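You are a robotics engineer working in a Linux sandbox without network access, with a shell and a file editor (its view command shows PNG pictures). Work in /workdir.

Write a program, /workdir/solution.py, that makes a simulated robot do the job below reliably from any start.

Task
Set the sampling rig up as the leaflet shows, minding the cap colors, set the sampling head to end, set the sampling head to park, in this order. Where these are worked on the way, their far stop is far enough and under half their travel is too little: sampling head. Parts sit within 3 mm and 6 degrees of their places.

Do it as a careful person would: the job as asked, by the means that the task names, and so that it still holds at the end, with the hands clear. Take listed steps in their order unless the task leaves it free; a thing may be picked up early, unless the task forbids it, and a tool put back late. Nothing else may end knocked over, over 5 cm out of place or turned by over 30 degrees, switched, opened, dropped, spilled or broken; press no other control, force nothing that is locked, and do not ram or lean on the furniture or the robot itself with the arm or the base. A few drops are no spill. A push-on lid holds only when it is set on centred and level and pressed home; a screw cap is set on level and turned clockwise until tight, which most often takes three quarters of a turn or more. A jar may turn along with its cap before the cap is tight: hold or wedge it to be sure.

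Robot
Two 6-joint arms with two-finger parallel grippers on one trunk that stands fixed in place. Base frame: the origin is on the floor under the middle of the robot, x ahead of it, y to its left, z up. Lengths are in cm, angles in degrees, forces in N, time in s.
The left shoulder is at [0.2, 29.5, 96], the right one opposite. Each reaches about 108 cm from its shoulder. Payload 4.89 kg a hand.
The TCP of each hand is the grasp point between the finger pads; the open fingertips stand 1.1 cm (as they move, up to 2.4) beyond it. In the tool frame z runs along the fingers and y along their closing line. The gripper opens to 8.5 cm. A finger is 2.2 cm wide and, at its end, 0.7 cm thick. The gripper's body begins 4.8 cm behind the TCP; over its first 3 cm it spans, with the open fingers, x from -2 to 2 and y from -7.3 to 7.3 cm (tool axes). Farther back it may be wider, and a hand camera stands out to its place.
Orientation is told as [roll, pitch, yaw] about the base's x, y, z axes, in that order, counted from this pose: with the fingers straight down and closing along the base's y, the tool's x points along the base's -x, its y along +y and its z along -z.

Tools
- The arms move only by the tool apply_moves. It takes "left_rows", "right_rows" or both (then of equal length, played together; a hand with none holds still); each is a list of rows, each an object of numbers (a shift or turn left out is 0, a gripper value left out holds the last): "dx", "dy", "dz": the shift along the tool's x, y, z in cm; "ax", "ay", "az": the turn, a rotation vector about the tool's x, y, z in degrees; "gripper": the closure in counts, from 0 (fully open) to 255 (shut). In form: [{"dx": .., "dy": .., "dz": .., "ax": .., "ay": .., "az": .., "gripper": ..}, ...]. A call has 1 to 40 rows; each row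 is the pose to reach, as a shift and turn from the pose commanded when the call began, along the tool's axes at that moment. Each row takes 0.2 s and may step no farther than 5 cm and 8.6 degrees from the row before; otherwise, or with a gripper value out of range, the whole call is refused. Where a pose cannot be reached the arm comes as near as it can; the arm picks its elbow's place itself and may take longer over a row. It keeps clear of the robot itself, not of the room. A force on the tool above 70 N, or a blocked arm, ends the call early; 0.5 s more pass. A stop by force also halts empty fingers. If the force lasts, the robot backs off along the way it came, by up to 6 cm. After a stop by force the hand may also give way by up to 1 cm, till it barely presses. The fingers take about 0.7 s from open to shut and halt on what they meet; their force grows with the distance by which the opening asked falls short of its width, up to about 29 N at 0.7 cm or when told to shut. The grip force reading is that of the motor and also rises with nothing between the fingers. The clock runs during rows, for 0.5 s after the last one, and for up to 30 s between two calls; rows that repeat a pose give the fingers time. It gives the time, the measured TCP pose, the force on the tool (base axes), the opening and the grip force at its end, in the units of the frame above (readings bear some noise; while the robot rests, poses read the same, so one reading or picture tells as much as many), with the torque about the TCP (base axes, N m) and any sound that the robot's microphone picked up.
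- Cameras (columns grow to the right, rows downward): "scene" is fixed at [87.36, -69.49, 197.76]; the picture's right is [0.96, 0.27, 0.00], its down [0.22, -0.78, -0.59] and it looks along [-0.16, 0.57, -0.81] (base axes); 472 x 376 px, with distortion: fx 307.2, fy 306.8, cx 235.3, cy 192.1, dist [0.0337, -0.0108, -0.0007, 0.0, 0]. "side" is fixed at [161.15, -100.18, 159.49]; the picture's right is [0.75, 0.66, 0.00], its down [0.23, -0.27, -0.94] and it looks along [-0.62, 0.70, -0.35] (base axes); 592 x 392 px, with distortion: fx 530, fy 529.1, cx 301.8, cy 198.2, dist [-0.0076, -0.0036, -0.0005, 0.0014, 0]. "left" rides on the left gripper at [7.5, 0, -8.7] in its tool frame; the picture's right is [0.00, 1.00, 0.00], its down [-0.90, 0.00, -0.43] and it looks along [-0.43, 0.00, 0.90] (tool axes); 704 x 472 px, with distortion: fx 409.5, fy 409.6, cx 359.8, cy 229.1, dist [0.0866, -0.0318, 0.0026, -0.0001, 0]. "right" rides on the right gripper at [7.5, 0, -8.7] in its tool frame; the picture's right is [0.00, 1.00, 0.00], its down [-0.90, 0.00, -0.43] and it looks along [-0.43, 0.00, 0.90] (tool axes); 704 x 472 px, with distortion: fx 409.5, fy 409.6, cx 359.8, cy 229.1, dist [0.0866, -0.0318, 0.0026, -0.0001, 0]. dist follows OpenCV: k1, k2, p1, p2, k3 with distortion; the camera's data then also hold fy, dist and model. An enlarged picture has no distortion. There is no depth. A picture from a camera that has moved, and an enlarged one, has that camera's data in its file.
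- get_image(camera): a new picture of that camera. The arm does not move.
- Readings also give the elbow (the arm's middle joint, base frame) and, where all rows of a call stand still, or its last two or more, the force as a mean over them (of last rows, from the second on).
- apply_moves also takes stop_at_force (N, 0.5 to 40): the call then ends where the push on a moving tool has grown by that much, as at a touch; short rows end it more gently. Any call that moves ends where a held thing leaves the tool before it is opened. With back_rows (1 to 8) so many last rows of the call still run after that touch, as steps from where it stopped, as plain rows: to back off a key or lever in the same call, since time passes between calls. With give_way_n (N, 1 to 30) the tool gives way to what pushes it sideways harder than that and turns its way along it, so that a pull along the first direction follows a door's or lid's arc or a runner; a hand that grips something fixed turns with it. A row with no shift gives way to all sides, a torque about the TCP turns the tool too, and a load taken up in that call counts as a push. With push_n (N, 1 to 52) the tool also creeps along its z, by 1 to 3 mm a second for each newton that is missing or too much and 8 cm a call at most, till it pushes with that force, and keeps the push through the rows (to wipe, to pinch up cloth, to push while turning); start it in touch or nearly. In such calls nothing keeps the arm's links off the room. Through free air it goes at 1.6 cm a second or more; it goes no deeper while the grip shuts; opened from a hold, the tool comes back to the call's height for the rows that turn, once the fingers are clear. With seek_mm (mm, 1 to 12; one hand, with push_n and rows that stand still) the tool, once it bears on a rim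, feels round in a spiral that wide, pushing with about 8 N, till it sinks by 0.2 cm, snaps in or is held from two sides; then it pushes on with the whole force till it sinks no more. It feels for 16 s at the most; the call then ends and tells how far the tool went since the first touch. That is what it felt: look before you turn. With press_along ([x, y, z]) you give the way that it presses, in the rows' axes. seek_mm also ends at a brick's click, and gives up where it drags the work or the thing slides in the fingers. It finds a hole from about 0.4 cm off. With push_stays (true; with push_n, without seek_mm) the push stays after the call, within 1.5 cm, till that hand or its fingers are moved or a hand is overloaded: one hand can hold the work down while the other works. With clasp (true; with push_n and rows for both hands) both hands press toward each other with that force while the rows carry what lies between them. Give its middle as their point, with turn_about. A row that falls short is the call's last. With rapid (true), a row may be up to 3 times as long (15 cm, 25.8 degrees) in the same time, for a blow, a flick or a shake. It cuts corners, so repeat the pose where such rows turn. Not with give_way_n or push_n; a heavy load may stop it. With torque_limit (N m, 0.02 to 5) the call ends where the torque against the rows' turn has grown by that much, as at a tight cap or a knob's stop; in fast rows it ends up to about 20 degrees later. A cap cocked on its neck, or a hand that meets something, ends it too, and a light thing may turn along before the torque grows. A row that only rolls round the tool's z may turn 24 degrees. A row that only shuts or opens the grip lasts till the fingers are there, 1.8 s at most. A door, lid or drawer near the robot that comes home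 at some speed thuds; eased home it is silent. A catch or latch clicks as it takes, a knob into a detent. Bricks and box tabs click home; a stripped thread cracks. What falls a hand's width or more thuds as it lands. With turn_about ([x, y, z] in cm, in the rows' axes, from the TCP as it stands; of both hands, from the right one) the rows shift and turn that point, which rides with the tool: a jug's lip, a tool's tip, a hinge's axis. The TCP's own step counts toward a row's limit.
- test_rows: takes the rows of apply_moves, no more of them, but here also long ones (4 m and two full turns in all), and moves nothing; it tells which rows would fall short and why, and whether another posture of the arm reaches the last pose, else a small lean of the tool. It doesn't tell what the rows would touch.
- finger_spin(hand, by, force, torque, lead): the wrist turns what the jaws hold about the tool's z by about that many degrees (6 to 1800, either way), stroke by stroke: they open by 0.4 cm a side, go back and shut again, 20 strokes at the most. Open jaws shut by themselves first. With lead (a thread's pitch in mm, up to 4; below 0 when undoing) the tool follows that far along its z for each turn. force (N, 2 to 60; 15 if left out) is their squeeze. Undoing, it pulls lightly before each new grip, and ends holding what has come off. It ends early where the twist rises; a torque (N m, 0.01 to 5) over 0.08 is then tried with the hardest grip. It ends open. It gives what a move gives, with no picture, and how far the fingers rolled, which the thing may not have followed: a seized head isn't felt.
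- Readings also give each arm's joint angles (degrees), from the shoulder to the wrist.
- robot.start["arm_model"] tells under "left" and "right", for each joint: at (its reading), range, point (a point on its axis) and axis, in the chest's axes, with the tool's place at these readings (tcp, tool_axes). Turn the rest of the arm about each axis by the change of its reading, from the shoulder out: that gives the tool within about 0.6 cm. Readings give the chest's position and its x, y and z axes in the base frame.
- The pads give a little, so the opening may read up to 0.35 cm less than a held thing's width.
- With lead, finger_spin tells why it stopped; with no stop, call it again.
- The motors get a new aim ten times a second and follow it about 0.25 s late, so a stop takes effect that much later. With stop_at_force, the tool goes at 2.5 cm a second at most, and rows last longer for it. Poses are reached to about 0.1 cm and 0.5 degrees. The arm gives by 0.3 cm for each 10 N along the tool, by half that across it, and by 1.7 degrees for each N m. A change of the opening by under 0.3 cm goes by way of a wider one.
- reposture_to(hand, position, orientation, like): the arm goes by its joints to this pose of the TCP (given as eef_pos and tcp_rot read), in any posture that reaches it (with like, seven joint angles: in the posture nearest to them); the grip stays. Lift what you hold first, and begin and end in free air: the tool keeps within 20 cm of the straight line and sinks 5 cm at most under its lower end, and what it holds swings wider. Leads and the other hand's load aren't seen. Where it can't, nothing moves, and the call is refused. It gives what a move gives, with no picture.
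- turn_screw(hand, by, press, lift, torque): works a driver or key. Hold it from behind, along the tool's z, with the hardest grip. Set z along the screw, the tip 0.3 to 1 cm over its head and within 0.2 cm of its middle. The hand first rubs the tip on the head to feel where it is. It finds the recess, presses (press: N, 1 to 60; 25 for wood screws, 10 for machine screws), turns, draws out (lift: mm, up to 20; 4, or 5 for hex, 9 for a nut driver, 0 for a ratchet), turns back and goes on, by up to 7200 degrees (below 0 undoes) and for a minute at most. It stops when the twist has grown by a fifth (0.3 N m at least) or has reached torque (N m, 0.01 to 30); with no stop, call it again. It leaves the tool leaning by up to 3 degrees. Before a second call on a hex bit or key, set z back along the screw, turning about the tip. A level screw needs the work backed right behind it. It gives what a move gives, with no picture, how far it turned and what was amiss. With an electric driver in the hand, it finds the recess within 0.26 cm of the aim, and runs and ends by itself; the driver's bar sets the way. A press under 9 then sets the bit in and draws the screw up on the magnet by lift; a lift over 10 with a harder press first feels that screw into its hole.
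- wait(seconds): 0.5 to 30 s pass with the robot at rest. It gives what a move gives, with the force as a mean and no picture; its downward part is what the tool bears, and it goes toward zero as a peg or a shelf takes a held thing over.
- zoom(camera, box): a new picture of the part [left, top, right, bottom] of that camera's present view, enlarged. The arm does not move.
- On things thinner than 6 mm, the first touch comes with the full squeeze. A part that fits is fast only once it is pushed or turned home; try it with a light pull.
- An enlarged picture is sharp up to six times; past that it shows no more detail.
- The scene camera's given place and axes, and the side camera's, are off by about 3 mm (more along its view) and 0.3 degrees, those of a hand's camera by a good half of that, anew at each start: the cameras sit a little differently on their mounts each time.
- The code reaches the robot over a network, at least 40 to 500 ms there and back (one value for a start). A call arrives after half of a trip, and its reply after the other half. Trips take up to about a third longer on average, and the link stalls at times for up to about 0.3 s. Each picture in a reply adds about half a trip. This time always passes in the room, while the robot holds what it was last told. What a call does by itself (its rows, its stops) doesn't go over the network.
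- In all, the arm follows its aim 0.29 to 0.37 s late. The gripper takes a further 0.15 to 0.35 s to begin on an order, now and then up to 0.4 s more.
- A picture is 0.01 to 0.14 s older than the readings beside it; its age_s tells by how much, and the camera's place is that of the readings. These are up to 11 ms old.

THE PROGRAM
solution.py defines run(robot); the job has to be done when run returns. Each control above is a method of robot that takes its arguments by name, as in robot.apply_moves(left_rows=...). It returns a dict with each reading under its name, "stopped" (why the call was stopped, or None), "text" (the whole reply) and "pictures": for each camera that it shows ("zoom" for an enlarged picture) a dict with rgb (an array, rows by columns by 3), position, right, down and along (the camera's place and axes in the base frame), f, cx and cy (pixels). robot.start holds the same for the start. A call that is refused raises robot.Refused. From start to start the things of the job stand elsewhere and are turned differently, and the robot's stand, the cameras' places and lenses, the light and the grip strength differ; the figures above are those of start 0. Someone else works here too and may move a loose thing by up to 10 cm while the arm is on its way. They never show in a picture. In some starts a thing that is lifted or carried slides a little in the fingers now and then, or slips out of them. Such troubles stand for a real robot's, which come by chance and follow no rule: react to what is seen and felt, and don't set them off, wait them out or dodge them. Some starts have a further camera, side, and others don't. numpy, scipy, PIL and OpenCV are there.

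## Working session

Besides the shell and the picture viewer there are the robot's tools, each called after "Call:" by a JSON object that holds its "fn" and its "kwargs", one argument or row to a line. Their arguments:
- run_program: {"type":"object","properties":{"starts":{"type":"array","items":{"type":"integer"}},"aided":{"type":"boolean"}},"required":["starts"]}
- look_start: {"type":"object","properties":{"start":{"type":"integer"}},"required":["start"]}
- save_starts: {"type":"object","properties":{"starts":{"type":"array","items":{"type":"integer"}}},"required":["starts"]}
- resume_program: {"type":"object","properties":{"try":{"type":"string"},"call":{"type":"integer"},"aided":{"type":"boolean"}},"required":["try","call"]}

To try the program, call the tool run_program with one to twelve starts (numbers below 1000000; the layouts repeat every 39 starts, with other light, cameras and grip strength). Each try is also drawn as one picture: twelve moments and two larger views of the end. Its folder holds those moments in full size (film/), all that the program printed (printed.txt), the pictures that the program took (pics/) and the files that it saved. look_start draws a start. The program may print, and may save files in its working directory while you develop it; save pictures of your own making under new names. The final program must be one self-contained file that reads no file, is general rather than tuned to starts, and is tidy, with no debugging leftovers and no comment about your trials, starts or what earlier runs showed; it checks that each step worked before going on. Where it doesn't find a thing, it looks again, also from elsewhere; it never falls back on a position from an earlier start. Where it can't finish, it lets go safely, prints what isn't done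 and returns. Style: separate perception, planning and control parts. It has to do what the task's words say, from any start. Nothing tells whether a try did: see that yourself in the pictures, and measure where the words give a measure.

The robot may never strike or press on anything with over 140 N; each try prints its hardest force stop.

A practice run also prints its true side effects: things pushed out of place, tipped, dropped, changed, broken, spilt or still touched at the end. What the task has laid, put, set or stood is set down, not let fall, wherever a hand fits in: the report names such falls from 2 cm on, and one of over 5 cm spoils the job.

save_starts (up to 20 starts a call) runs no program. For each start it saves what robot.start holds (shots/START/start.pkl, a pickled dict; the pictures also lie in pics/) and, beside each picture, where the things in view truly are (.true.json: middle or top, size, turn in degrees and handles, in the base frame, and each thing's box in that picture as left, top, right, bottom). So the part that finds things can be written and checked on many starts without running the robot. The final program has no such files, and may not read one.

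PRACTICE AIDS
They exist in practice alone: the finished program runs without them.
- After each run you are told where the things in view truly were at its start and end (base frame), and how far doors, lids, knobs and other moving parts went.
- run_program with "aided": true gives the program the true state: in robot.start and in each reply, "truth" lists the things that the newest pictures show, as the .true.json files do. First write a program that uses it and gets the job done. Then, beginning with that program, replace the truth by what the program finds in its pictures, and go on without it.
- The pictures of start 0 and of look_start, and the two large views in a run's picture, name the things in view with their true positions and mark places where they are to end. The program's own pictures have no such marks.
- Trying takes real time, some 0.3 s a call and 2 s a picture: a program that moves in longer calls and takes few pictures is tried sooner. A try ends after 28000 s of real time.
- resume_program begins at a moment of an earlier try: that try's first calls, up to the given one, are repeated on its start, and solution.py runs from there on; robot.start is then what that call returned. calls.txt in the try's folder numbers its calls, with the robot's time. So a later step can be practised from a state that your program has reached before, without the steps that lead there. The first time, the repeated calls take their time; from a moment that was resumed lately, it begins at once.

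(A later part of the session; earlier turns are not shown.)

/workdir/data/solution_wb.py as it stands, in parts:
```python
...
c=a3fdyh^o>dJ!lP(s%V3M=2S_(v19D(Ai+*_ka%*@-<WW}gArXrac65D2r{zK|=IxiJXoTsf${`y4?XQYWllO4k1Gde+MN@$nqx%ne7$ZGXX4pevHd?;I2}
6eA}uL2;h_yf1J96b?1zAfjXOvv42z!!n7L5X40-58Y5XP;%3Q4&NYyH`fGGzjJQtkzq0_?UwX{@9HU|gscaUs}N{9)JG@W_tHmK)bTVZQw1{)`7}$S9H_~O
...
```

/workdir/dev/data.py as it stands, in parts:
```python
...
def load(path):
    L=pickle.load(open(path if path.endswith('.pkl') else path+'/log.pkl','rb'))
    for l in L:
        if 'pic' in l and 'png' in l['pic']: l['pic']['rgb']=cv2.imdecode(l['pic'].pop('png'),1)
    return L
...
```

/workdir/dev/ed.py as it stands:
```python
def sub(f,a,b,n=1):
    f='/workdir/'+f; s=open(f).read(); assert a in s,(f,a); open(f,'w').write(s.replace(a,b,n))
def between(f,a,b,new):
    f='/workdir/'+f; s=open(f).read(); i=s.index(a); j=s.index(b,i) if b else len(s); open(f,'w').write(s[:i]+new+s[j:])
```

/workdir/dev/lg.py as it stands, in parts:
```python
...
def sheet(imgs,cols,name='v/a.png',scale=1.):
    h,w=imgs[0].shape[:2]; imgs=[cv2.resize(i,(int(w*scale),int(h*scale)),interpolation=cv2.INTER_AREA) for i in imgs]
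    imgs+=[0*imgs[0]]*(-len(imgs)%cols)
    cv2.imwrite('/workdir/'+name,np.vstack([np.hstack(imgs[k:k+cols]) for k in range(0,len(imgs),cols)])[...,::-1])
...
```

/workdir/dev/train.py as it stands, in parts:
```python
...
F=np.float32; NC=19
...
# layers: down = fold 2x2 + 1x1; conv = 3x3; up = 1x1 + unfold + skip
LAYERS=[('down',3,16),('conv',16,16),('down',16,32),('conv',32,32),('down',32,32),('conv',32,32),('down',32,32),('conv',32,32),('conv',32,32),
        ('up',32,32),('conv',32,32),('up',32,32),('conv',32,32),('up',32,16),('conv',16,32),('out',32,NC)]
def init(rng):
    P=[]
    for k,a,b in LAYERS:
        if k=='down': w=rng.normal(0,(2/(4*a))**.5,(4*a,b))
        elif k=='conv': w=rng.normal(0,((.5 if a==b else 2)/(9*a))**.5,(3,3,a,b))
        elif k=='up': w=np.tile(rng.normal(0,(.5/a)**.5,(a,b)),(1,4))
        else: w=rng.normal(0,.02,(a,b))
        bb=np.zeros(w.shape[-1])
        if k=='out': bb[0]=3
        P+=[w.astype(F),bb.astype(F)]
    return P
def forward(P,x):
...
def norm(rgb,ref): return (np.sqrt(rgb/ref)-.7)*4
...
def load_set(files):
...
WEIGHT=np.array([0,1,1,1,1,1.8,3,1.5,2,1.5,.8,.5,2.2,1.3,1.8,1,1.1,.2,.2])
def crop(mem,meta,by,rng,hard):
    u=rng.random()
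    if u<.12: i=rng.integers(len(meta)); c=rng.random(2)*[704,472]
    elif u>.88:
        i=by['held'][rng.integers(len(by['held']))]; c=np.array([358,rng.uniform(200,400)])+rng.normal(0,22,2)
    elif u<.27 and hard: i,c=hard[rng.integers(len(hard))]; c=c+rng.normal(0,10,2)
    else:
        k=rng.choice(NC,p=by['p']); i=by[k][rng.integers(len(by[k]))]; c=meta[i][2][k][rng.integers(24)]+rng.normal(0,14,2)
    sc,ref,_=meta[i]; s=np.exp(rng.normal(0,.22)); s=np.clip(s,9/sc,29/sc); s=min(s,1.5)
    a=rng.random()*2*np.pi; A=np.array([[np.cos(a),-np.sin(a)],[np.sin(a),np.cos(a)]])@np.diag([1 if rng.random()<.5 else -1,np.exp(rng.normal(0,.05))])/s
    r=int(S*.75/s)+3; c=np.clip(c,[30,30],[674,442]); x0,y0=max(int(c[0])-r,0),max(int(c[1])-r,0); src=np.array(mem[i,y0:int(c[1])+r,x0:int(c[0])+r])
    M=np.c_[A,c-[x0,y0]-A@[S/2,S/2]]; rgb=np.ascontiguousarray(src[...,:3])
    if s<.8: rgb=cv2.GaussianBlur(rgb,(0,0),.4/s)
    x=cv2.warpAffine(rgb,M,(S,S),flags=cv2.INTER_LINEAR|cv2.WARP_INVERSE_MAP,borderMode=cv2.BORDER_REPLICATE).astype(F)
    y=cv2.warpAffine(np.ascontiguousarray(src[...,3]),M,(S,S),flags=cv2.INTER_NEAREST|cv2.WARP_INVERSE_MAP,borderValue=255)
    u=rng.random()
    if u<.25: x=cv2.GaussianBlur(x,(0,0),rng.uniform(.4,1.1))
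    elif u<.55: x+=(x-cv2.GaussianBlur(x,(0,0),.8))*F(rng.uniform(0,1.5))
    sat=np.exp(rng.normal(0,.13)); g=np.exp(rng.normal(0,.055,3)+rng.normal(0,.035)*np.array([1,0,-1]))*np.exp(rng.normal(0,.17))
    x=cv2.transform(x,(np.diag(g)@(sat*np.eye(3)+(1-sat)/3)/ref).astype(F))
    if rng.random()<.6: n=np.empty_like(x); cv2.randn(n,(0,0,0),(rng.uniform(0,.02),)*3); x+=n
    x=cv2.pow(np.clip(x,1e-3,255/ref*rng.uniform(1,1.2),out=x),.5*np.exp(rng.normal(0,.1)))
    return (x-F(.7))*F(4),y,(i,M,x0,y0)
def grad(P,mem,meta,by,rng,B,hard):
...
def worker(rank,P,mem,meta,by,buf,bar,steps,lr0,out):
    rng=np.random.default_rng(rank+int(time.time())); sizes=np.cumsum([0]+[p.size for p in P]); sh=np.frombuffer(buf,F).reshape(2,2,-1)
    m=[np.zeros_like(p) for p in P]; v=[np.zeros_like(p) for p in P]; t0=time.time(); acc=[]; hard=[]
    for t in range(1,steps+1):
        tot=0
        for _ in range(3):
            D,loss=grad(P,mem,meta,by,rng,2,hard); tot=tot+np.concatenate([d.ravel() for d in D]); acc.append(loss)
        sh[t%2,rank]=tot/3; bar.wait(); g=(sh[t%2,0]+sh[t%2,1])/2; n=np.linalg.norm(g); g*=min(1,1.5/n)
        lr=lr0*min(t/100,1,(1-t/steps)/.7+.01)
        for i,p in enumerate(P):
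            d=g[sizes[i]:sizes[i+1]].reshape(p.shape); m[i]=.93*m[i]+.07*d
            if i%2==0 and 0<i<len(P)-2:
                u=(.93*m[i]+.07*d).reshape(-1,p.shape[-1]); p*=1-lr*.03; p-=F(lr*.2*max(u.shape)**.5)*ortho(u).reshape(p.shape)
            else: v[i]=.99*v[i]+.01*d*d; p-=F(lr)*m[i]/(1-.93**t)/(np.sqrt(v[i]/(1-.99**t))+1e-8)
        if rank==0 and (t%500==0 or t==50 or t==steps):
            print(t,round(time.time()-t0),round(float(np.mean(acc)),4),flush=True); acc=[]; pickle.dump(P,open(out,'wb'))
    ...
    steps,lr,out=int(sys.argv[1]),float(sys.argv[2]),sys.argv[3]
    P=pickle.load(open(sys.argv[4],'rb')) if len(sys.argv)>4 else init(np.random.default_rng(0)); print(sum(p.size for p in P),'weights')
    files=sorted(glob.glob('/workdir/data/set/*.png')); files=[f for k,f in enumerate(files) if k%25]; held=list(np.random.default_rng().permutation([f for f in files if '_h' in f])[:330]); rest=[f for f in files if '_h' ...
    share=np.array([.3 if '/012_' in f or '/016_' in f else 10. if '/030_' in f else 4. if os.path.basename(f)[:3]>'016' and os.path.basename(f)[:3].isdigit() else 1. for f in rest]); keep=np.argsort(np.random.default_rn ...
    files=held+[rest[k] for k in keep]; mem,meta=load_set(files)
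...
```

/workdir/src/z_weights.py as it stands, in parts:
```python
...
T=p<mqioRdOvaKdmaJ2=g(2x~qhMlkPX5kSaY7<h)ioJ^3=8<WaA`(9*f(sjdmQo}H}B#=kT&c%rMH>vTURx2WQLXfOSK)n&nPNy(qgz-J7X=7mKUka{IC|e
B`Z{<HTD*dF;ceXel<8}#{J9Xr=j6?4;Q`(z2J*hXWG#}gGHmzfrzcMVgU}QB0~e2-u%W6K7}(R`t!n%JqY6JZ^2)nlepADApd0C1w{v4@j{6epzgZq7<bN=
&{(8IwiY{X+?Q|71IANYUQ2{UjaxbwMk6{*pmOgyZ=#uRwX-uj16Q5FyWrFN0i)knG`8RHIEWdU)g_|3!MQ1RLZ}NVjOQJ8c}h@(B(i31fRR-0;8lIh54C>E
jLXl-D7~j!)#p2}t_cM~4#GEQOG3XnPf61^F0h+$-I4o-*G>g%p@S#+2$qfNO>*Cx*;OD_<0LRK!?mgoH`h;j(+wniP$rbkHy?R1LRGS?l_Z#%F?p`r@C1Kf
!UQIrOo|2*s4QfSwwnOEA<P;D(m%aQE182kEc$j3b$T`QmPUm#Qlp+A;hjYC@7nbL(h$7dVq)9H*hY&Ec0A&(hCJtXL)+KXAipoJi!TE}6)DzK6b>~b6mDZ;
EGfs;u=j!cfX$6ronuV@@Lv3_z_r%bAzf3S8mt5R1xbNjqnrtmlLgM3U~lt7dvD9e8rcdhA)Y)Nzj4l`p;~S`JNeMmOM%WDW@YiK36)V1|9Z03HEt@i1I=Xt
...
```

```bash
cd /workdir; cp data/solution_wb.py solution.py; for r in runs/031_*; do echo "== $r"; grep "way_to_free\|PRINT [lTSW]" $r/notes.txt | cut -c1-130 | head -24; done
```

```text
== runs/031_start5002
[80 196s] PRINT laying green vial [-13.  -12.   -0.7] grasps_of 3.9
[98 246s] PRINT laying green vial [-11.3   7.1  -0.7] end_grasps_of 5.2
[117 301s] PRINT laying white vial [-13.4 -13.1  -0.7] grasps_of 4.2
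[135 350s] PRINT laying white vial [0.2 5.9 0.8] end_grasps_of 6.7
[153 394s] PRINT laying orange cup [ -9.5 -40.    0.8] grasps_of 2.8
[179 475s] PRINT laying orange cup [  0.4 -12.3   1.6] end_grasps_of 1.7
[192 511s] PRINT Shuffled
[206 540s] way_to_free white vial [0.07 5.83 0.74] (0.0, [], 0.1)
[210 551s] PRINT Trying again: no way to take the white vial aside.
[214 560s] way_to_free white vial [-0.02  5.75  0.73] (0.0, [], -0.08)
[257 678s] way_to_free green vial [-11.2    7.11  -0.66] (0.0, [], 0.1)
[391 1046s] way_to_free orange cup [  0.98 -12.49   1.6 ] (0.0, [], 0.1)
== runs/031_start5006
[81 195s] PRINT laying green vial [ -9.1 -10.4   0.8] grasps_of 4.9
[99 241s] PRINT laying green vial [-0.1 -1.3  0.8] end_grasps_of 6.9
[119 306s] PRINT laying white vial [-0.6 10.4  0.8] grasps_of 4.4
[143 372s] PRINT laying orange cup [-8.6 12.   1.6] grasps_of 3.6
[149 389s] PRINT Trying again: the orange cup does not go in.
[187 479s] PRINT laying rinse vial [-1.6 19.5  1.4] grasps_of 8.1
[214 555s] PRINT Shuffled
[283 745s] way_to_free green vial [-0.31 -1.34  0.74] (0.0, [], 0.1)
[451 1189s] way_to_free rinse vial [-1.64 19.88  1.38] (8.0, [], 0.1)
== runs/031_start5017
[80 192s] PRINT laying red vial [ -6.3 -22.1   0.8] grasps_of 4.5
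[97 235s] PRINT laying red vial [-11.1 -13.2  -0.7] end_grasps_of 4.1
[119 290s] PRINT laying cream cup [-13.2   1.4   0.2] grasps_of 3.7
[188 453s] PRINT laying green vial [ 2.8 13.2  0.8] grasps_of 6.8
[215 531s] PRINT Shuffled
[248 602s] way_to_free red vial [-11.27 -13.24  -0.66] (0.0, [], 0.1)
[252 609s] PRINT Trying again: no way to take the red vial aside.
[256 617s] way_to_free red vial [-11.25 -13.25  -0.66] (0.0, [], 0.1)
[260 625s] PRINT Trying again: no way to take the red vial aside.
[282 682s] way_to_free green vial [ 2.72 13.09  0.74] (13.5, [], 0.1)
[423 1057s] way_to_free red vial [-11.4  -13.16  -0.66] (0.0, [], 0.1)
[445 1114s] way_to_free red vial [0.93 1.22 0.74] (0.0, [], 0.1)
== runs/031_start5024
[81 214s] PRINT laying white vial [-10.2 -32.9  -0.1] grasps_of 4.4
[100 273s] PRINT laying white vial [-11.6 -17.4  -0.7] end_grasps_of 5.6
[120 337s] PRINT laying yellow vial [-2.8 11.3  0.8] grasps_of 4.2
[139 404s] PRINT laying yellow vial [-7.1  4.6  0.8] end_grasps_of 8.2
[161 481s] PRINT laying rinse vial [-2.1 10.7  1.4] grasps_of 3.2
[181 551s] PRINT laying rinse vial [  0.2 -16.6   1.4] end_grasps_of 5.9
[211 644s] PRINT laying rinse vial [ 3.9 12.6  1.4] grasps_of 2.7
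[237 722s] PRINT Shuffled
[269 797s] way_to_free white vial [-11.84 -17.54  -0.71] (0.0, [], -0.08)
[279 823s] PRINT Trying again: the hand met something on its way in.
[323 950s] way_to_free white vial [-11.79 -17.53  -0.66] (0.0, [], 0.1)
[329 964s] PRINT Trying again: things are not as they were measured.
[395 1136s] way_to_free white vial [-11.79 -17.5   -0.66] (0.0, [], 0.1)
[498 1421s] way_to_free rinse vial [  0.37 -16.5    1.38] (0.0, [], 0.1)
[518 1479s] way_to_free rinse vial [ 4.12 12.96  1.38] (13.5, [], 0.1)
== runs/031_start5031
[83 210s] PRINT laying white vial [-14.4   9.7  -0.7] grasps_of 4.3
[102 266s] PRINT laying white vial [-11.2 -16.5  -0.7] end_grasps_of 4.1
[121 317s] PRINT laying green vial [-8.9  5.   0.8] grasps_of 3.9
[139 360s] PRINT laying green vial [-11.5  -7.7  -0.7] end_grasps_of 5.5
[161 429s] PRINT laying orange cup [ -7.7 -27.9   0.8] grasps_of 2.4
[186 498s] PRINT laying orange cup [-0.6  7.   1.6] end_grasps_of 4.6
[216 575s] PRINT laying rinse vial [-0.3 18.7  1.4] grasps_of 3.4
[243 657s] PRINT Shuffled
[269 705s] way_to_free white vial [-11.67 -16.51  -0.66] (0.0, [], 0.1)
[307 800s] way_to_free green vial [-11.33  -7.66  -0.66] (0.0, [], 0.1)
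[435 1120s] way_to_free orange cup [-0.34  7.01  1.6 ] (0.0, [], 0.1)
[527 1367s] way_to_free rinse vial [-0.19 18.47  1.38] (8.0, [], 0.1)
== runs/031_start5044
[79 193s] PRINT laying green vial [-14.3 -19.8  -0.7] grasps_of 3.9
[99 252s] PRINT laying green vial [ -6.7 -40.5  -0.1] end_grasps_of 11.9
[103 271s] PRINT Trying again: things are not as they were measured.
[113 297s] PRINT laying white vial [ -9.9 -35.2  -0.1] grasps_of 4.2
[131 346s] PRINT laying white vial [  5.  -17.1   0.8] end_grasps_of 8.1
[149 394s] PRINT laying rinse vial [-7.   8.5  1.4] grasps_of 3.5
[168 457s] PRINT laying rinse vial [  0.2 -11.6   1.4] end_grasps_of 2.4
[199 544s] PRINT laying rinse vial [-2.8 16.9  1.4] grasps_of 7.9
[229 641s] PRINT Shuffled
[275 749s] way_to_free white vial [  4.28 -17.21   0.74] (0.0, [], 0.1)
[279 764s] PRINT Trying again: no way to take the white vial aside.
[283 777s] way_to_free white vial [  4.26 -17.18   0.74] (0.0, [], 0.1)
[287 791s] PRINT Trying again: no way to take the white vial aside.
[347 953s] way_to_free white vial [  4.28 -17.18   0.74] (0.0, [], 0.1)
[351 967s] PRINT Trying again: no way to take the white vial aside.
[355 980s] way_to_free white vial [  4.27 -17.17   0.67] (0.0, [], -0.08)
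[460 1252s] way_to_free rinse vial [  0.73 -11.41   1.37] (0.0, [], 0.1)
[506 1376s] way_to_free rinse vial [-2.4  16.69  1.38] (8.0, [], 0.1)
== runs/031_start5047
[105 236s] PRINT laying white vial [-9.4 -9.   0.8] grasps_of 3.7
[124 286s] PRINT laying white vial [ -0.3 -38.2  -0.1] end_grasps_of 6.7
[141 328s] PRINT laying yellow vial [-8.5  1.5  0.8] grasps_of 3.8
[150 360s] PRINT Trying again: the right arm was held up on its way (stopped in row 36 (right hand): the held thing left the tool;
[222 491s] PRINT laying rinse vial [-6.4 10.3  1.4] grasps_of 2.7
[240 544s] PRINT laying rinse vial [-0.4  1.8  1.4] end_grasps_of 2.3
[332 758s] PRINT laying rinse vial [ 3.7 13.2  1.4] grasps_of 2.7
[359 832s] PRINT Shuffled
[451 1027s] way_to_free white vial [ -0.46 -38.19  -0.06] (0.0, [], 0.1)
[455 1035s] PRINT Trying again: no way to take the white vial aside.
[459 1042s] way_to_free white vial [ -0.46 -38.28  -0.06] (0.0, [], 0.1)
[862 1882s] PRINT Stopped: could not fill: well 5. Not done: set the sampling rig up; set the head to END; set the head to PARK.
== runs/031_start5051
[109 259s] PRINT laying blue vial [-8.4  4.   0.8] grasps_of 3.9
[128 313s] PRINT laying blue vial [-1.   5.8  0.8] end_grasps_of 8.6
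[149 377s] PRINT laying cream cup [ -9.2 -31.3   0.8] grasps_of 3.0
[252 607s] PRINT laying green vial [-1.  14.9  0.8] grasps_of 4.3
[280 687s] PRINT Shuffled
[322 796s] way_to_free blue vial [-0.96  5.78  0.5 ] None
[322 796s] PRINT Trying again: no way to take the blue vial.
[326 807s] way_to_free blue vial [-0.96  5.69  0.74] (0.0, [], 0.1)
[377 953s] PRINT Trying again: the fingers shut to 0.0 cm instead of 1.5 cm.
[381 964s] way_to_free green vial [-1.08 14.72  0.74] (8.0, [], 0.1)
[893 2123s] way_to_free cream cup [ -9.42 -31.69  -1.61] None
[893 2123s] PRINT Trying again: no way to take the cream cup.
[1102 2589s] PRINT Trying again: things are not as they were measured.
```

```bash
cd /workdir; grep -n "yellow" runs/031_start5047/notes.txt | head -14 | cut -c1-170; echo; grep -v "look_in_hand\|lower\|release" runs/031_start5051/notes.txt | tail -62 | cut -c1-150
```

```text
25:[141 328s] PRINT laying yellow vial [-8.5  1.5  0.8] grasps_of 3.8
26:[144 340s] confirm yellow vial True err [-0.11 -0.09  0.07] tilt 0.0/0
32:[151 361s] lose yellow vial [56.06 19.01 93.12] err [-646.64  995.21 6093.12] tilt 89.9/91
33:[158 373s] search 3 views, missing ['yellow vial']
34:[170 396s] search 6 views, missing ['yellow vial']
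35:[194 441s] search 12 views, missing ['yellow vial']
36:[218 484s] search 12 views, missing ['yellow vial']
49:[267 616s] search 6 views, missing ['yellow vial']
50:[291 662s] search 12 views, missing ['yellow vial']
51:[315 710s] search 12 views, missing ['yellow vial']
69:[369 850s] search 3 views, missing ['rinse vial', 'rinse vial', 'yellow vial', 'white vial']
70:[375 862s] search 3 views, missing ['yellow vial', 'white vial']
71:[381 874s] search 3 views, missing ['yellow vial', 'white vial']
72:[393 898s] search 6 views, missing ['yellow vial', 'white vial']

[1065 2490s] search 12 views, missing ['cream cup']
[1093 2561s] search 12 views, missing []
[1099 2577s] next_move cream cup [cream cup] right tilts 47/15 to None cost 11.8 open 5.2
[1102 2589s] confirm cream cup False err [-0.59 -0.57 -1.23] tilt 156.2/90
[1102 2589s] pick_up raised things are not as they were measured
[1102 2589s] PRINT Trying again: things are not as they were measured.
[1104 2594s] lose cream cup [ 59.71 -19.37  91.67] err [-0.59 -0.57 -1.23] tilt 156.2/90
[1104 2594s] study cream cup False err [-0.59 -0.57 -1.23] tilt 156.2/90
[1110 2604s] search 3 views, missing ['cream cup']
[1122 2628s] search 6 views, missing ['cream cup']
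[1146 2678s] search 12 views, missing ['cream cup']
[1170 2731s] search 12 views, missing []
[1178 2755s] lose cream cup [ 59.69 -18.47  91.72] err [-0.61  0.33 -1.18] tilt 146.3/90
[1178 2755s] study cream cup False err [-0.61  0.33 -1.18] tilt 146.3/90
[1184 2765s] search 3 views, missing ['cream cup']
[1196 2787s] search 6 views, missing ['cream cup']
[1220 2838s] search 12 views, missing ['cream cup']
[1244 2890s] search 12 views, missing []
[1252 2908s] lose cream cup [ 60.25 -18.88  92.7 ] err [-0.05 -0.08 -0.2 ] tilt 87.0/90
[1252 2908s] study cream cup False err [-0.05 -0.08 -0.2 ] tilt 87.0/90
[1258 2919s] search 3 views, missing []
[1266 2938s] lose cream cup [ 59.09 -20.02  92.78] err [-1.21 -1.22 -0.12] tilt 119.4/90
[1266 2938s] study cream cup False err [-1.21 -1.22 -0.12] tilt 119.4/90
[1272 2948s] search 3 views, missing ['cream cup']
[1284 2973s] search 6 views, missing ['cream cup']
[1308 3022s] search 12 views, missing ['cream cup']
[1333 3076s] search 12 views, missing ['cream cup']
Traceback (most recent call last):
  File "solution.py", line 3476, in run
    _run(Spy())
    ~~~~^^^^^^^
  File "solution.py", line 2684, in run
    job.run()
    ~~~~~~~^^
  File "solution.py", line 2662, in run
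    self.set_up()
    ~~~~~~~~~~~^^
  File "solution.py", line 2647, in set_up
    self.advance(seats)
    ~~~~~~~~~~~~^^^^^^^
  File "solution.py", line 2619, in advance
    return self.search(seats)
           ~~~~~~~~~~~^^^^^^^
  File "solution.py", line 2587, in search
    self.scout.find_missing()
    ~~~~~~~~~~~~~~~~~~~~~~~^^
  File "solution.py", line 2235, in find_missing
    views = self.survey(looks, views)
  File "solution.py", line 2223, in survey
    views.append(self.picture(place))
                 ~~~~~~~~~~~~^^^^^^^
  File "solution.py", line 2166, in picture
    view, carried = label(self.cell.arm.picture(), focus), self.cell.carried()
                          ~~~~~~~~~~~~~~~~~~~~~^^
  File "solution.py", line 1955, in picture
    picture = self.robot.get_image(camera=self.side)["pictures"][self.side]
              ~~~~~~~~~~~~~~~~~~~~^^^^^^^^^^^^^^^^^^
  File "solution.py", line 3389, in call
    raise RuntimeError("out of practice time")
RuntimeError: out of practice time

[1342 3098s] PRINT 1342 calls 563 pictures 371 s cpu 4202 s real
```

```bash
cd /workdir; python3 dev/lg.py 031_start5047 m 145-151 | cut -c1-220; grep -n "cream" runs/031_start5051/notes.txt | head -12 | cut -c1-150; python3 dev/lg.py 031_start5051 ol 1245-1266
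```

```text
145 apply_moves r 5 {} 341.6 [67.46, -38.64, 98.07] [0.1, 59.9, -160.2] F [0.2, -0.4, -0.6] [-0.01, 0.01, 0.01] g 3.51 0.1  
146 apply_moves r 13 {'stop_at_force': 6.0} 345.0 [71.09, -37.3, 95.92] [0.1, 59.9, -160.2] F [0.5, 0.1, -0.6] [0.0, -0.02, 0.02] g 3.51 0.1  
147 apply_moves r 2 {} 346.9 [71.09, -37.3, 95.92] [0.1, 59.9, -160.3] F [0.5, 0.6, 0.5] [0.0, -0.01, 0.02] g 1.43 20.9  {'right_mean force': [-0.12, -0.02, 0.21]}
148 apply_moves r 8 {} 349.3 [71.1, -37.33, 99.94] [0.1, 59.9, -160.2] F [-0.2, 0.3, -0.2] [0.01, 0.03, -0.01] g 1.43 20.7  
149 apply_moves r 37 {} 357.1 [53.67, 20.86, 99.39] [23.0, -28.2, -64.3] F [0.7, 0.7, -0.6] [0.01, -0.02, 0.01] g 0.01 15.7 stopped in row 36 (right hand): the held thing left the tool 
150 apply_moves r 9 {} 359.6 [53.75, 20.84, 103.33] [22.4, -28.1, -64.1] F [-0.6, 0.4, 0.4] [-0.05, 0.02, 0.04] g 0.01 16.4  
151 apply_moves r 2 {} 360.8 [53.75, 20.84, 103.33] [22.4, -28.1, -64.1] F [-1.5, 0.7, 0.8] [0.0, 0.01, 0.01] g 0.01 15.9  {'right_mean force': [-0.22, 0.06, 0.19]}
25:[149 377s] PRINT laying cream cup [ -9.2 -31.3   0.8] grasps_of 3.0
26:[151 381s] confirm cream cup True err [-0.03 -0.11  0.02] tilt 0.0/0
31:[168 419s] lose cream cup [ 60.22 -18.8   92.92] err [-0.08  0.    0.02] tilt 90.0/90
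32:[168 419s] study cream cup False err [-0.08  0.    0.02] tilt 90.0/90
33:[174 429s] search 3 views, missing ['cream cup']
34:[186 452s] search 6 views, missing ['cream cup']
35:[210 503s] search 12 views, missing ['cream cup']
140:[557 1404s] lose cream cup [ 60.26 -19.33  90.86] err [-0.04 -0.53 -2.04] tilt 171.0/90
141:[557 1404s] study cream cup False err [-0.04 -0.53 -2.04] tilt 171.0/90
142:[563 1414s] search 3 views, missing ['cream cup']
143:[576 1448s] search 6 views, missing ['cream cup']
145:[608 1521s] lose cream cup [ 60.21 -18.73  92.92] err [-0.09  0.07  0.02] tilt 90.0/90
```

View /workdir/v/a.png

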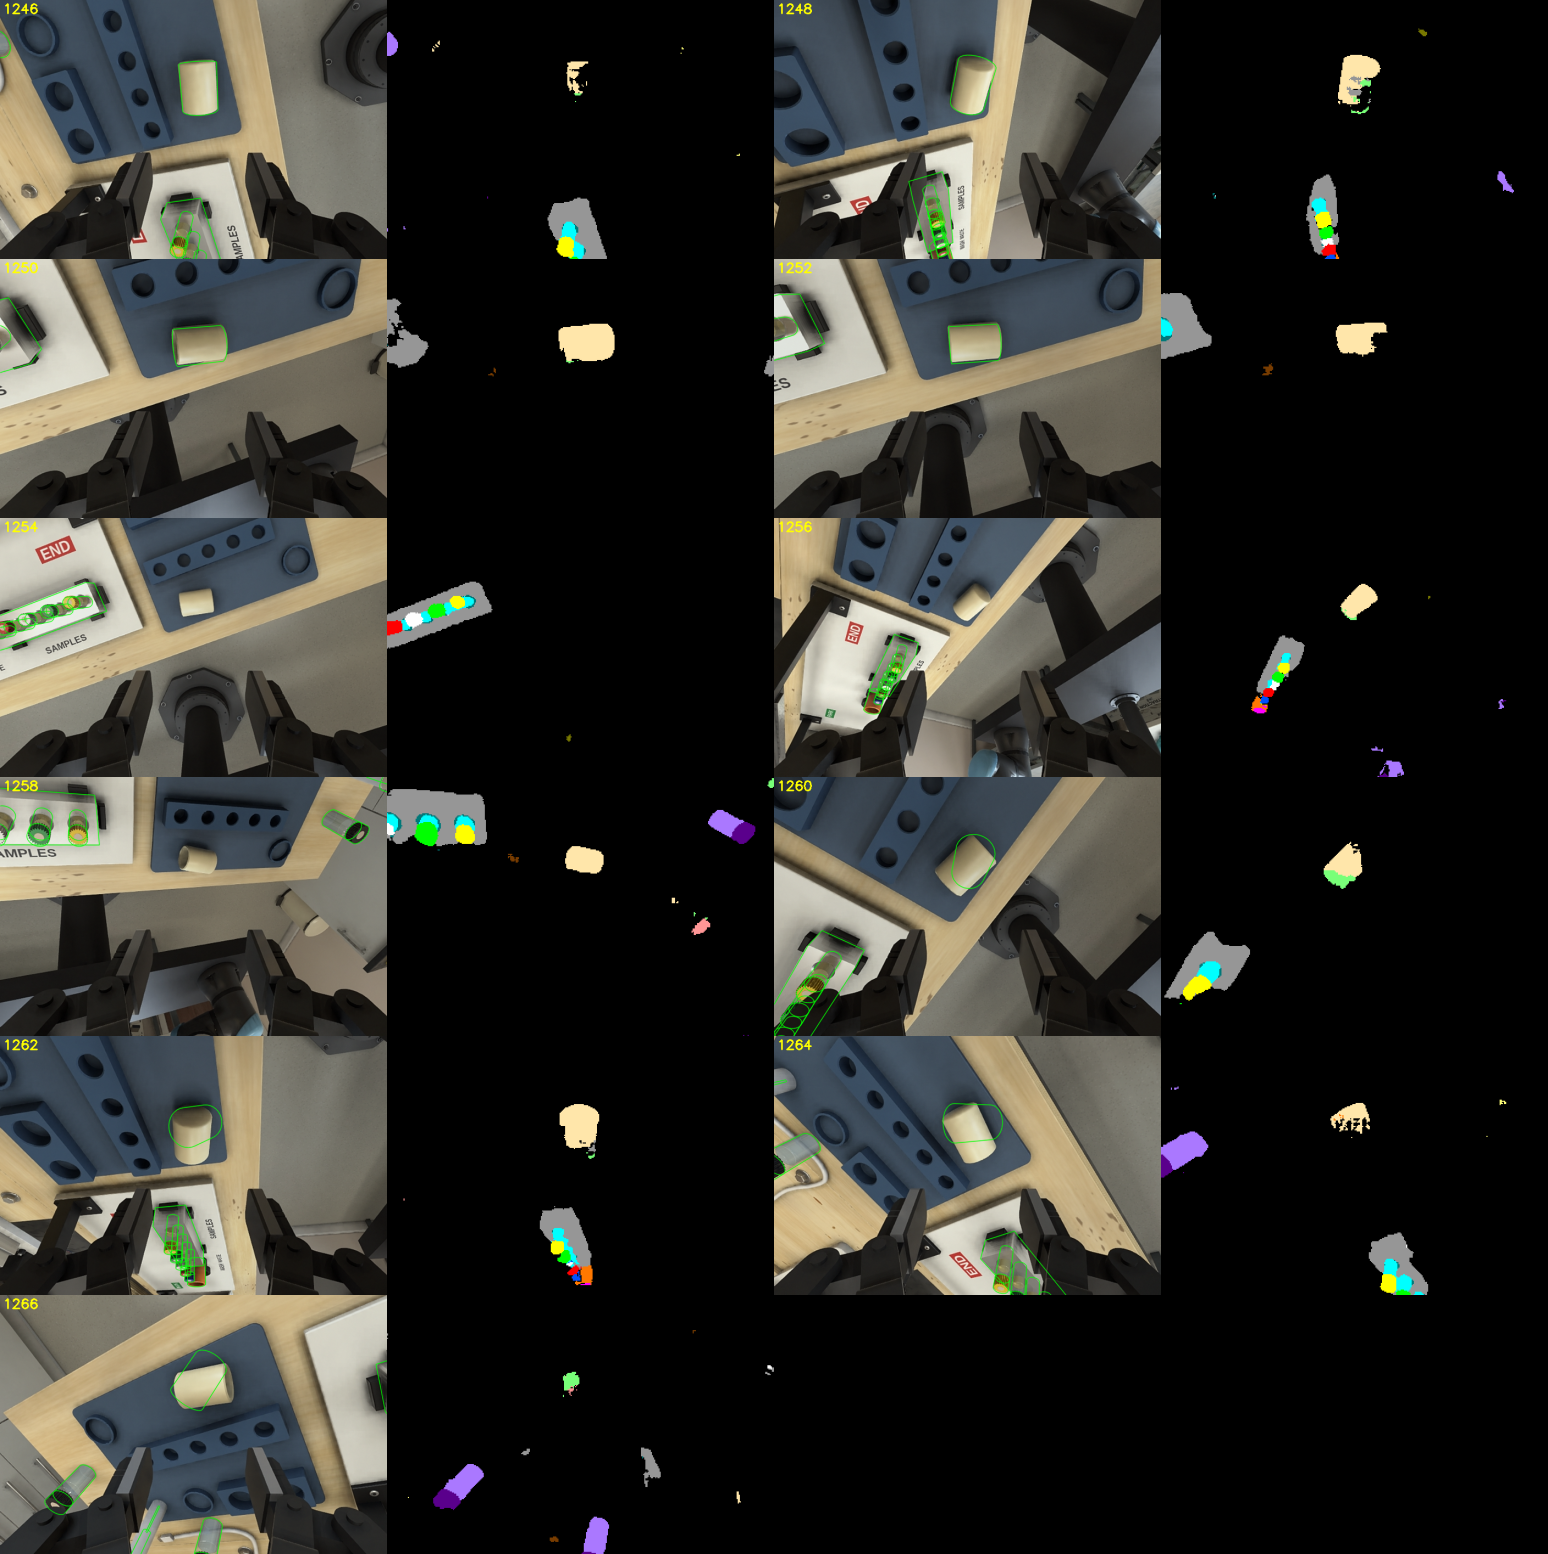

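```bash
cd /workdir; (python3 dev/label2.py 031_start5002 031_start5006 031_start5017 031_start5024 031_start5031 & python3 dev/label2.py 031_start5044 031_start5047 031_start5051; wait) 2>&1 | tail -8
cp dev/train.py dev/train_old.py
cd dev; python3 - <<'E'
from ed import *
between('dev/train.py',"LAYERS=[","def init",'''LAYERS=[('down',3,16),('conv',16,16),('down',16,32),('conv',32,32),('down',32,48),('conv',48,48),('down',48,48),('conv',48,48),('conv',48,48),
        ('up',48,48),('conv',48,48),('up',48,32),('conv',32,32),('up',32,16),('conv',16,32),('out',32,NC)]
def widen(P):
    N=init(np.random.default_rng(1))
    for i,(k,a,b) in enumerate(LAYERS):
        w,bb,n=P[2*i],P[2*i+1],N[2*i]
        if w.shape==n.shape: N[2*i:2*i+2]=w,bb; continue
        if k=='down': w=w.reshape(4,-1,w.shape[-1]); n=n.reshape(4,a,b); n*=.5; n[:,:,:w.shape[2]]=0; n[:,:w.shape[1],:w.shape[2]]=w; N[2*i+1][:len(bb)]=bb
        elif k=='conv': n*=.5; n[...,:w.shape[3]]=0; n[:,:,:w.shape[2],:w.shape[3]]=w; N[2*i+1][:len(bb)]=bb
        else: w=w.reshape(len(w),4,-1); n=n.reshape(a,4,b); n*=.5; n[...,:w.shape[2]]=0; n[:len(w),:,:w.shape[2]]=w; N[2*i+1].reshape(4,b)[:,:w.shape[2]]=bb.reshape(4,-1)
    return N
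''')
between('dev/train.py',"def crop(","    u=rng.random()\n    if u<.25: x=cv2.Gauss",'''def cut(mem,meta,i,c,rng):
    sc,ref,_=meta[i]; s=np.exp(rng.normal(0,.22)); s=np.clip(s,9/sc,29/sc); s=min(s,1.5)
    a=rng.random()*2*np.pi; A=np.array([[np.cos(a),-np.sin(a)],[np.sin(a),np.cos(a)]])@np.diag([1 if rng.random()<.5 else -1,np.exp(rng.normal(0,.05))])/s
    r=int(S*.75/s)+3; c=np.clip(c,[30,30],[674,442]); x0,y0=max(int(c[0])-r,0),max(int(c[1])-r,0); src=np.array(mem[i,y0:int(c[1])+r,x0:int(c[0])+r])
    M=np.c_[A,c-[x0,y0]-A@[S/2,S/2]]; rgb=np.ascontiguousarray(src[...,:3])
    if s<.8: rgb=cv2.GaussianBlur(rgb,(0,0),.4/s)
    x=cv2.warpAffine(rgb,M,(S,S),flags=cv2.INTER_LINEAR|cv2.WARP_INVERSE_MAP,borderMode=cv2.BORDER_REPLICATE).astype(F)
    y=cv2.warpAffine(np.ascontiguousarray(src[...,3]),M,(S,S),flags=cv2.INTER_NEAREST|cv2.WARP_INVERSE_MAP,borderValue=255)
    return x,y,ref,(i,M,x0,y0)
def spot(meta,by,rng,spread):
    k=rng.choice(NC,p=by['p']); i=by[k][rng.integers(len(by[k]))]; return i,meta[i][2][k][rng.integers(24)]+rng.normal(0,spread,2)
def mine(P,mem,meta,ids):
    out=[]
    for i in ids:
        sc,ref,_=meta[i]; im=np.array(mem[i,:464]); s=min(1,24/sc); size=(int(704*s)//16*16,int(464*s)//16*16)
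        rgb=cv2.resize(im[...,:3],size,interpolation=cv2.INTER_AREA); L=cv2.resize(im[...,3],(size[0]//2,size[1]//2),interpolation=cv2.INTER_NEAREST_EXACT)
        z=forward(P,norm(rgb.astype(F),F(ref))[None].astype(F))[0].argmax(0).reshape(size[1]//2+2,-1)[1:-1,1:-1]
        bad=cv2.erode(((z!=L)&(L<16)&(z<16)).astype('u1'),np.ones((4,4),'u1')); n,_,st,c=cv2.connectedComponentsWithStats(bad)
        out+=[(i,c[k]*2*[704/size[0],464/size[1]]) for k in (np.argsort(-st[1:,4])+1)[:3] if st[k,4]>8]
    return out
def crop(mem,meta,by,rng,hard):
    u=rng.random(); paste=False
    if u<.08: i=rng.integers(len(meta)); c=rng.random(2)*[704,472]
    elif u>.9:
        i=by['held'][rng.integers(len(by['held']))]; c=np.array([358,rng.uniform(200,400)])+rng.normal(0,22,2)
    elif u<.18 and hard: i,c=hard[rng.integers(len(hard))]; c=c+rng.normal(0,10,2)
    elif u<.31 and by['mined']: i,c=by['mined'][rng.integers(len(by['mined']))]; c=c+rng.normal(0,12,2)
    else: i,c=spot(meta,by,rng,14); paste=u>.72
    x,y,ref,info=cut(mem,meta,i,c,rng)
    if paste:
        bx,b,bref,info=cut(mem,meta,*spot(meta,by,rng,90),rng); m=(y>0)&(y<17)
        alpha=np.clip(cv2.GaussianBlur(m.astype(F),(0,0),.8)*F(1.3)-F(.3),0,1)[...,None]; shade=1-cv2.blur(m.astype(F),(15,15))[...,None]*F(rng.uniform(0,.5))
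        x=x*alpha+bx*shade*F(ref/bref*np.exp(rng.normal(0,.08)))*(1-alpha); y=np.where(m,y,b)
''')
sub('dev/train.py',"return (x-F(.7))*F(4),y,(i,M,x0,y0)","return (x-F(.7))*F(4),y,info")
sub('dev/train.py',"acc=[]; hard=[]\n","acc=[]; hard=[]\n    by['mined']=mine(P,mem,meta,range(rank,len(meta),2)); print(len(by['mined']),'mined',round(time.time()-t0),flush=True)\n")
sub('dev/train.py',"P=pickle.load(open(sys.argv[4],'rb')) if","P=widen(pickle.load(open(sys.argv[4],'rb'))) if")
sub('dev/train.py',"10. if '/030_' in f","7. if '/03' in f")
E
cd ..; python3 - <<'E'
import sys; sys.path.insert(0,'dev')
from lg import *
import train as T, train_old as O
P=pickle.load(open('data/net8.pkl','rb')); N=T.widen(P); x=np.random.default_rng(0).normal(0,.5,(1,64,64,3)).astype('f4')
print(np.abs(T.forward(N,x)[0]-O.forward(P,x)[0]).max(), sum(p.size for p in N))
fs=list(np.random.default_rng(0).permutation(glob.glob('/workdir/data/set/0[23]*.png'))[:150]); mem,meta=T.load_set(fs)
by={k:[i for i,m in enumerate(meta) if k in m[2]] for k in range(19)}; p=T.WEIGHT*[len(by[k])>0 for k in range(19)]; by['p']=p/p.sum(); by['held']=[0]; by['mined']=[]
class R:
    def __init__(s): s.r=np.random.default_rng(0); s.first=True
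    def __getattr__(s,n): return getattr(s.r,n)
    def random(s,*a):
        if s.first: s.first=False; return .8
        return s.r.random(*a)
r=R(); out=[]
for _ in range(32):
    r.first=True; x,y,_=T.crop(mem,meta,by,r,[]); out.append(cv2.resize(np.clip((x/4+.7)**2*200,0,255).astype('u1'),(176,176)))
sheet(out,8)
E
```

```text
031_start5002 157
031_start5044 163
031_start5006 161
031_start5047 311
031_start5017 205
031_start5024 179
031_start5051 444
031_start5031 176
0.0 144755
```

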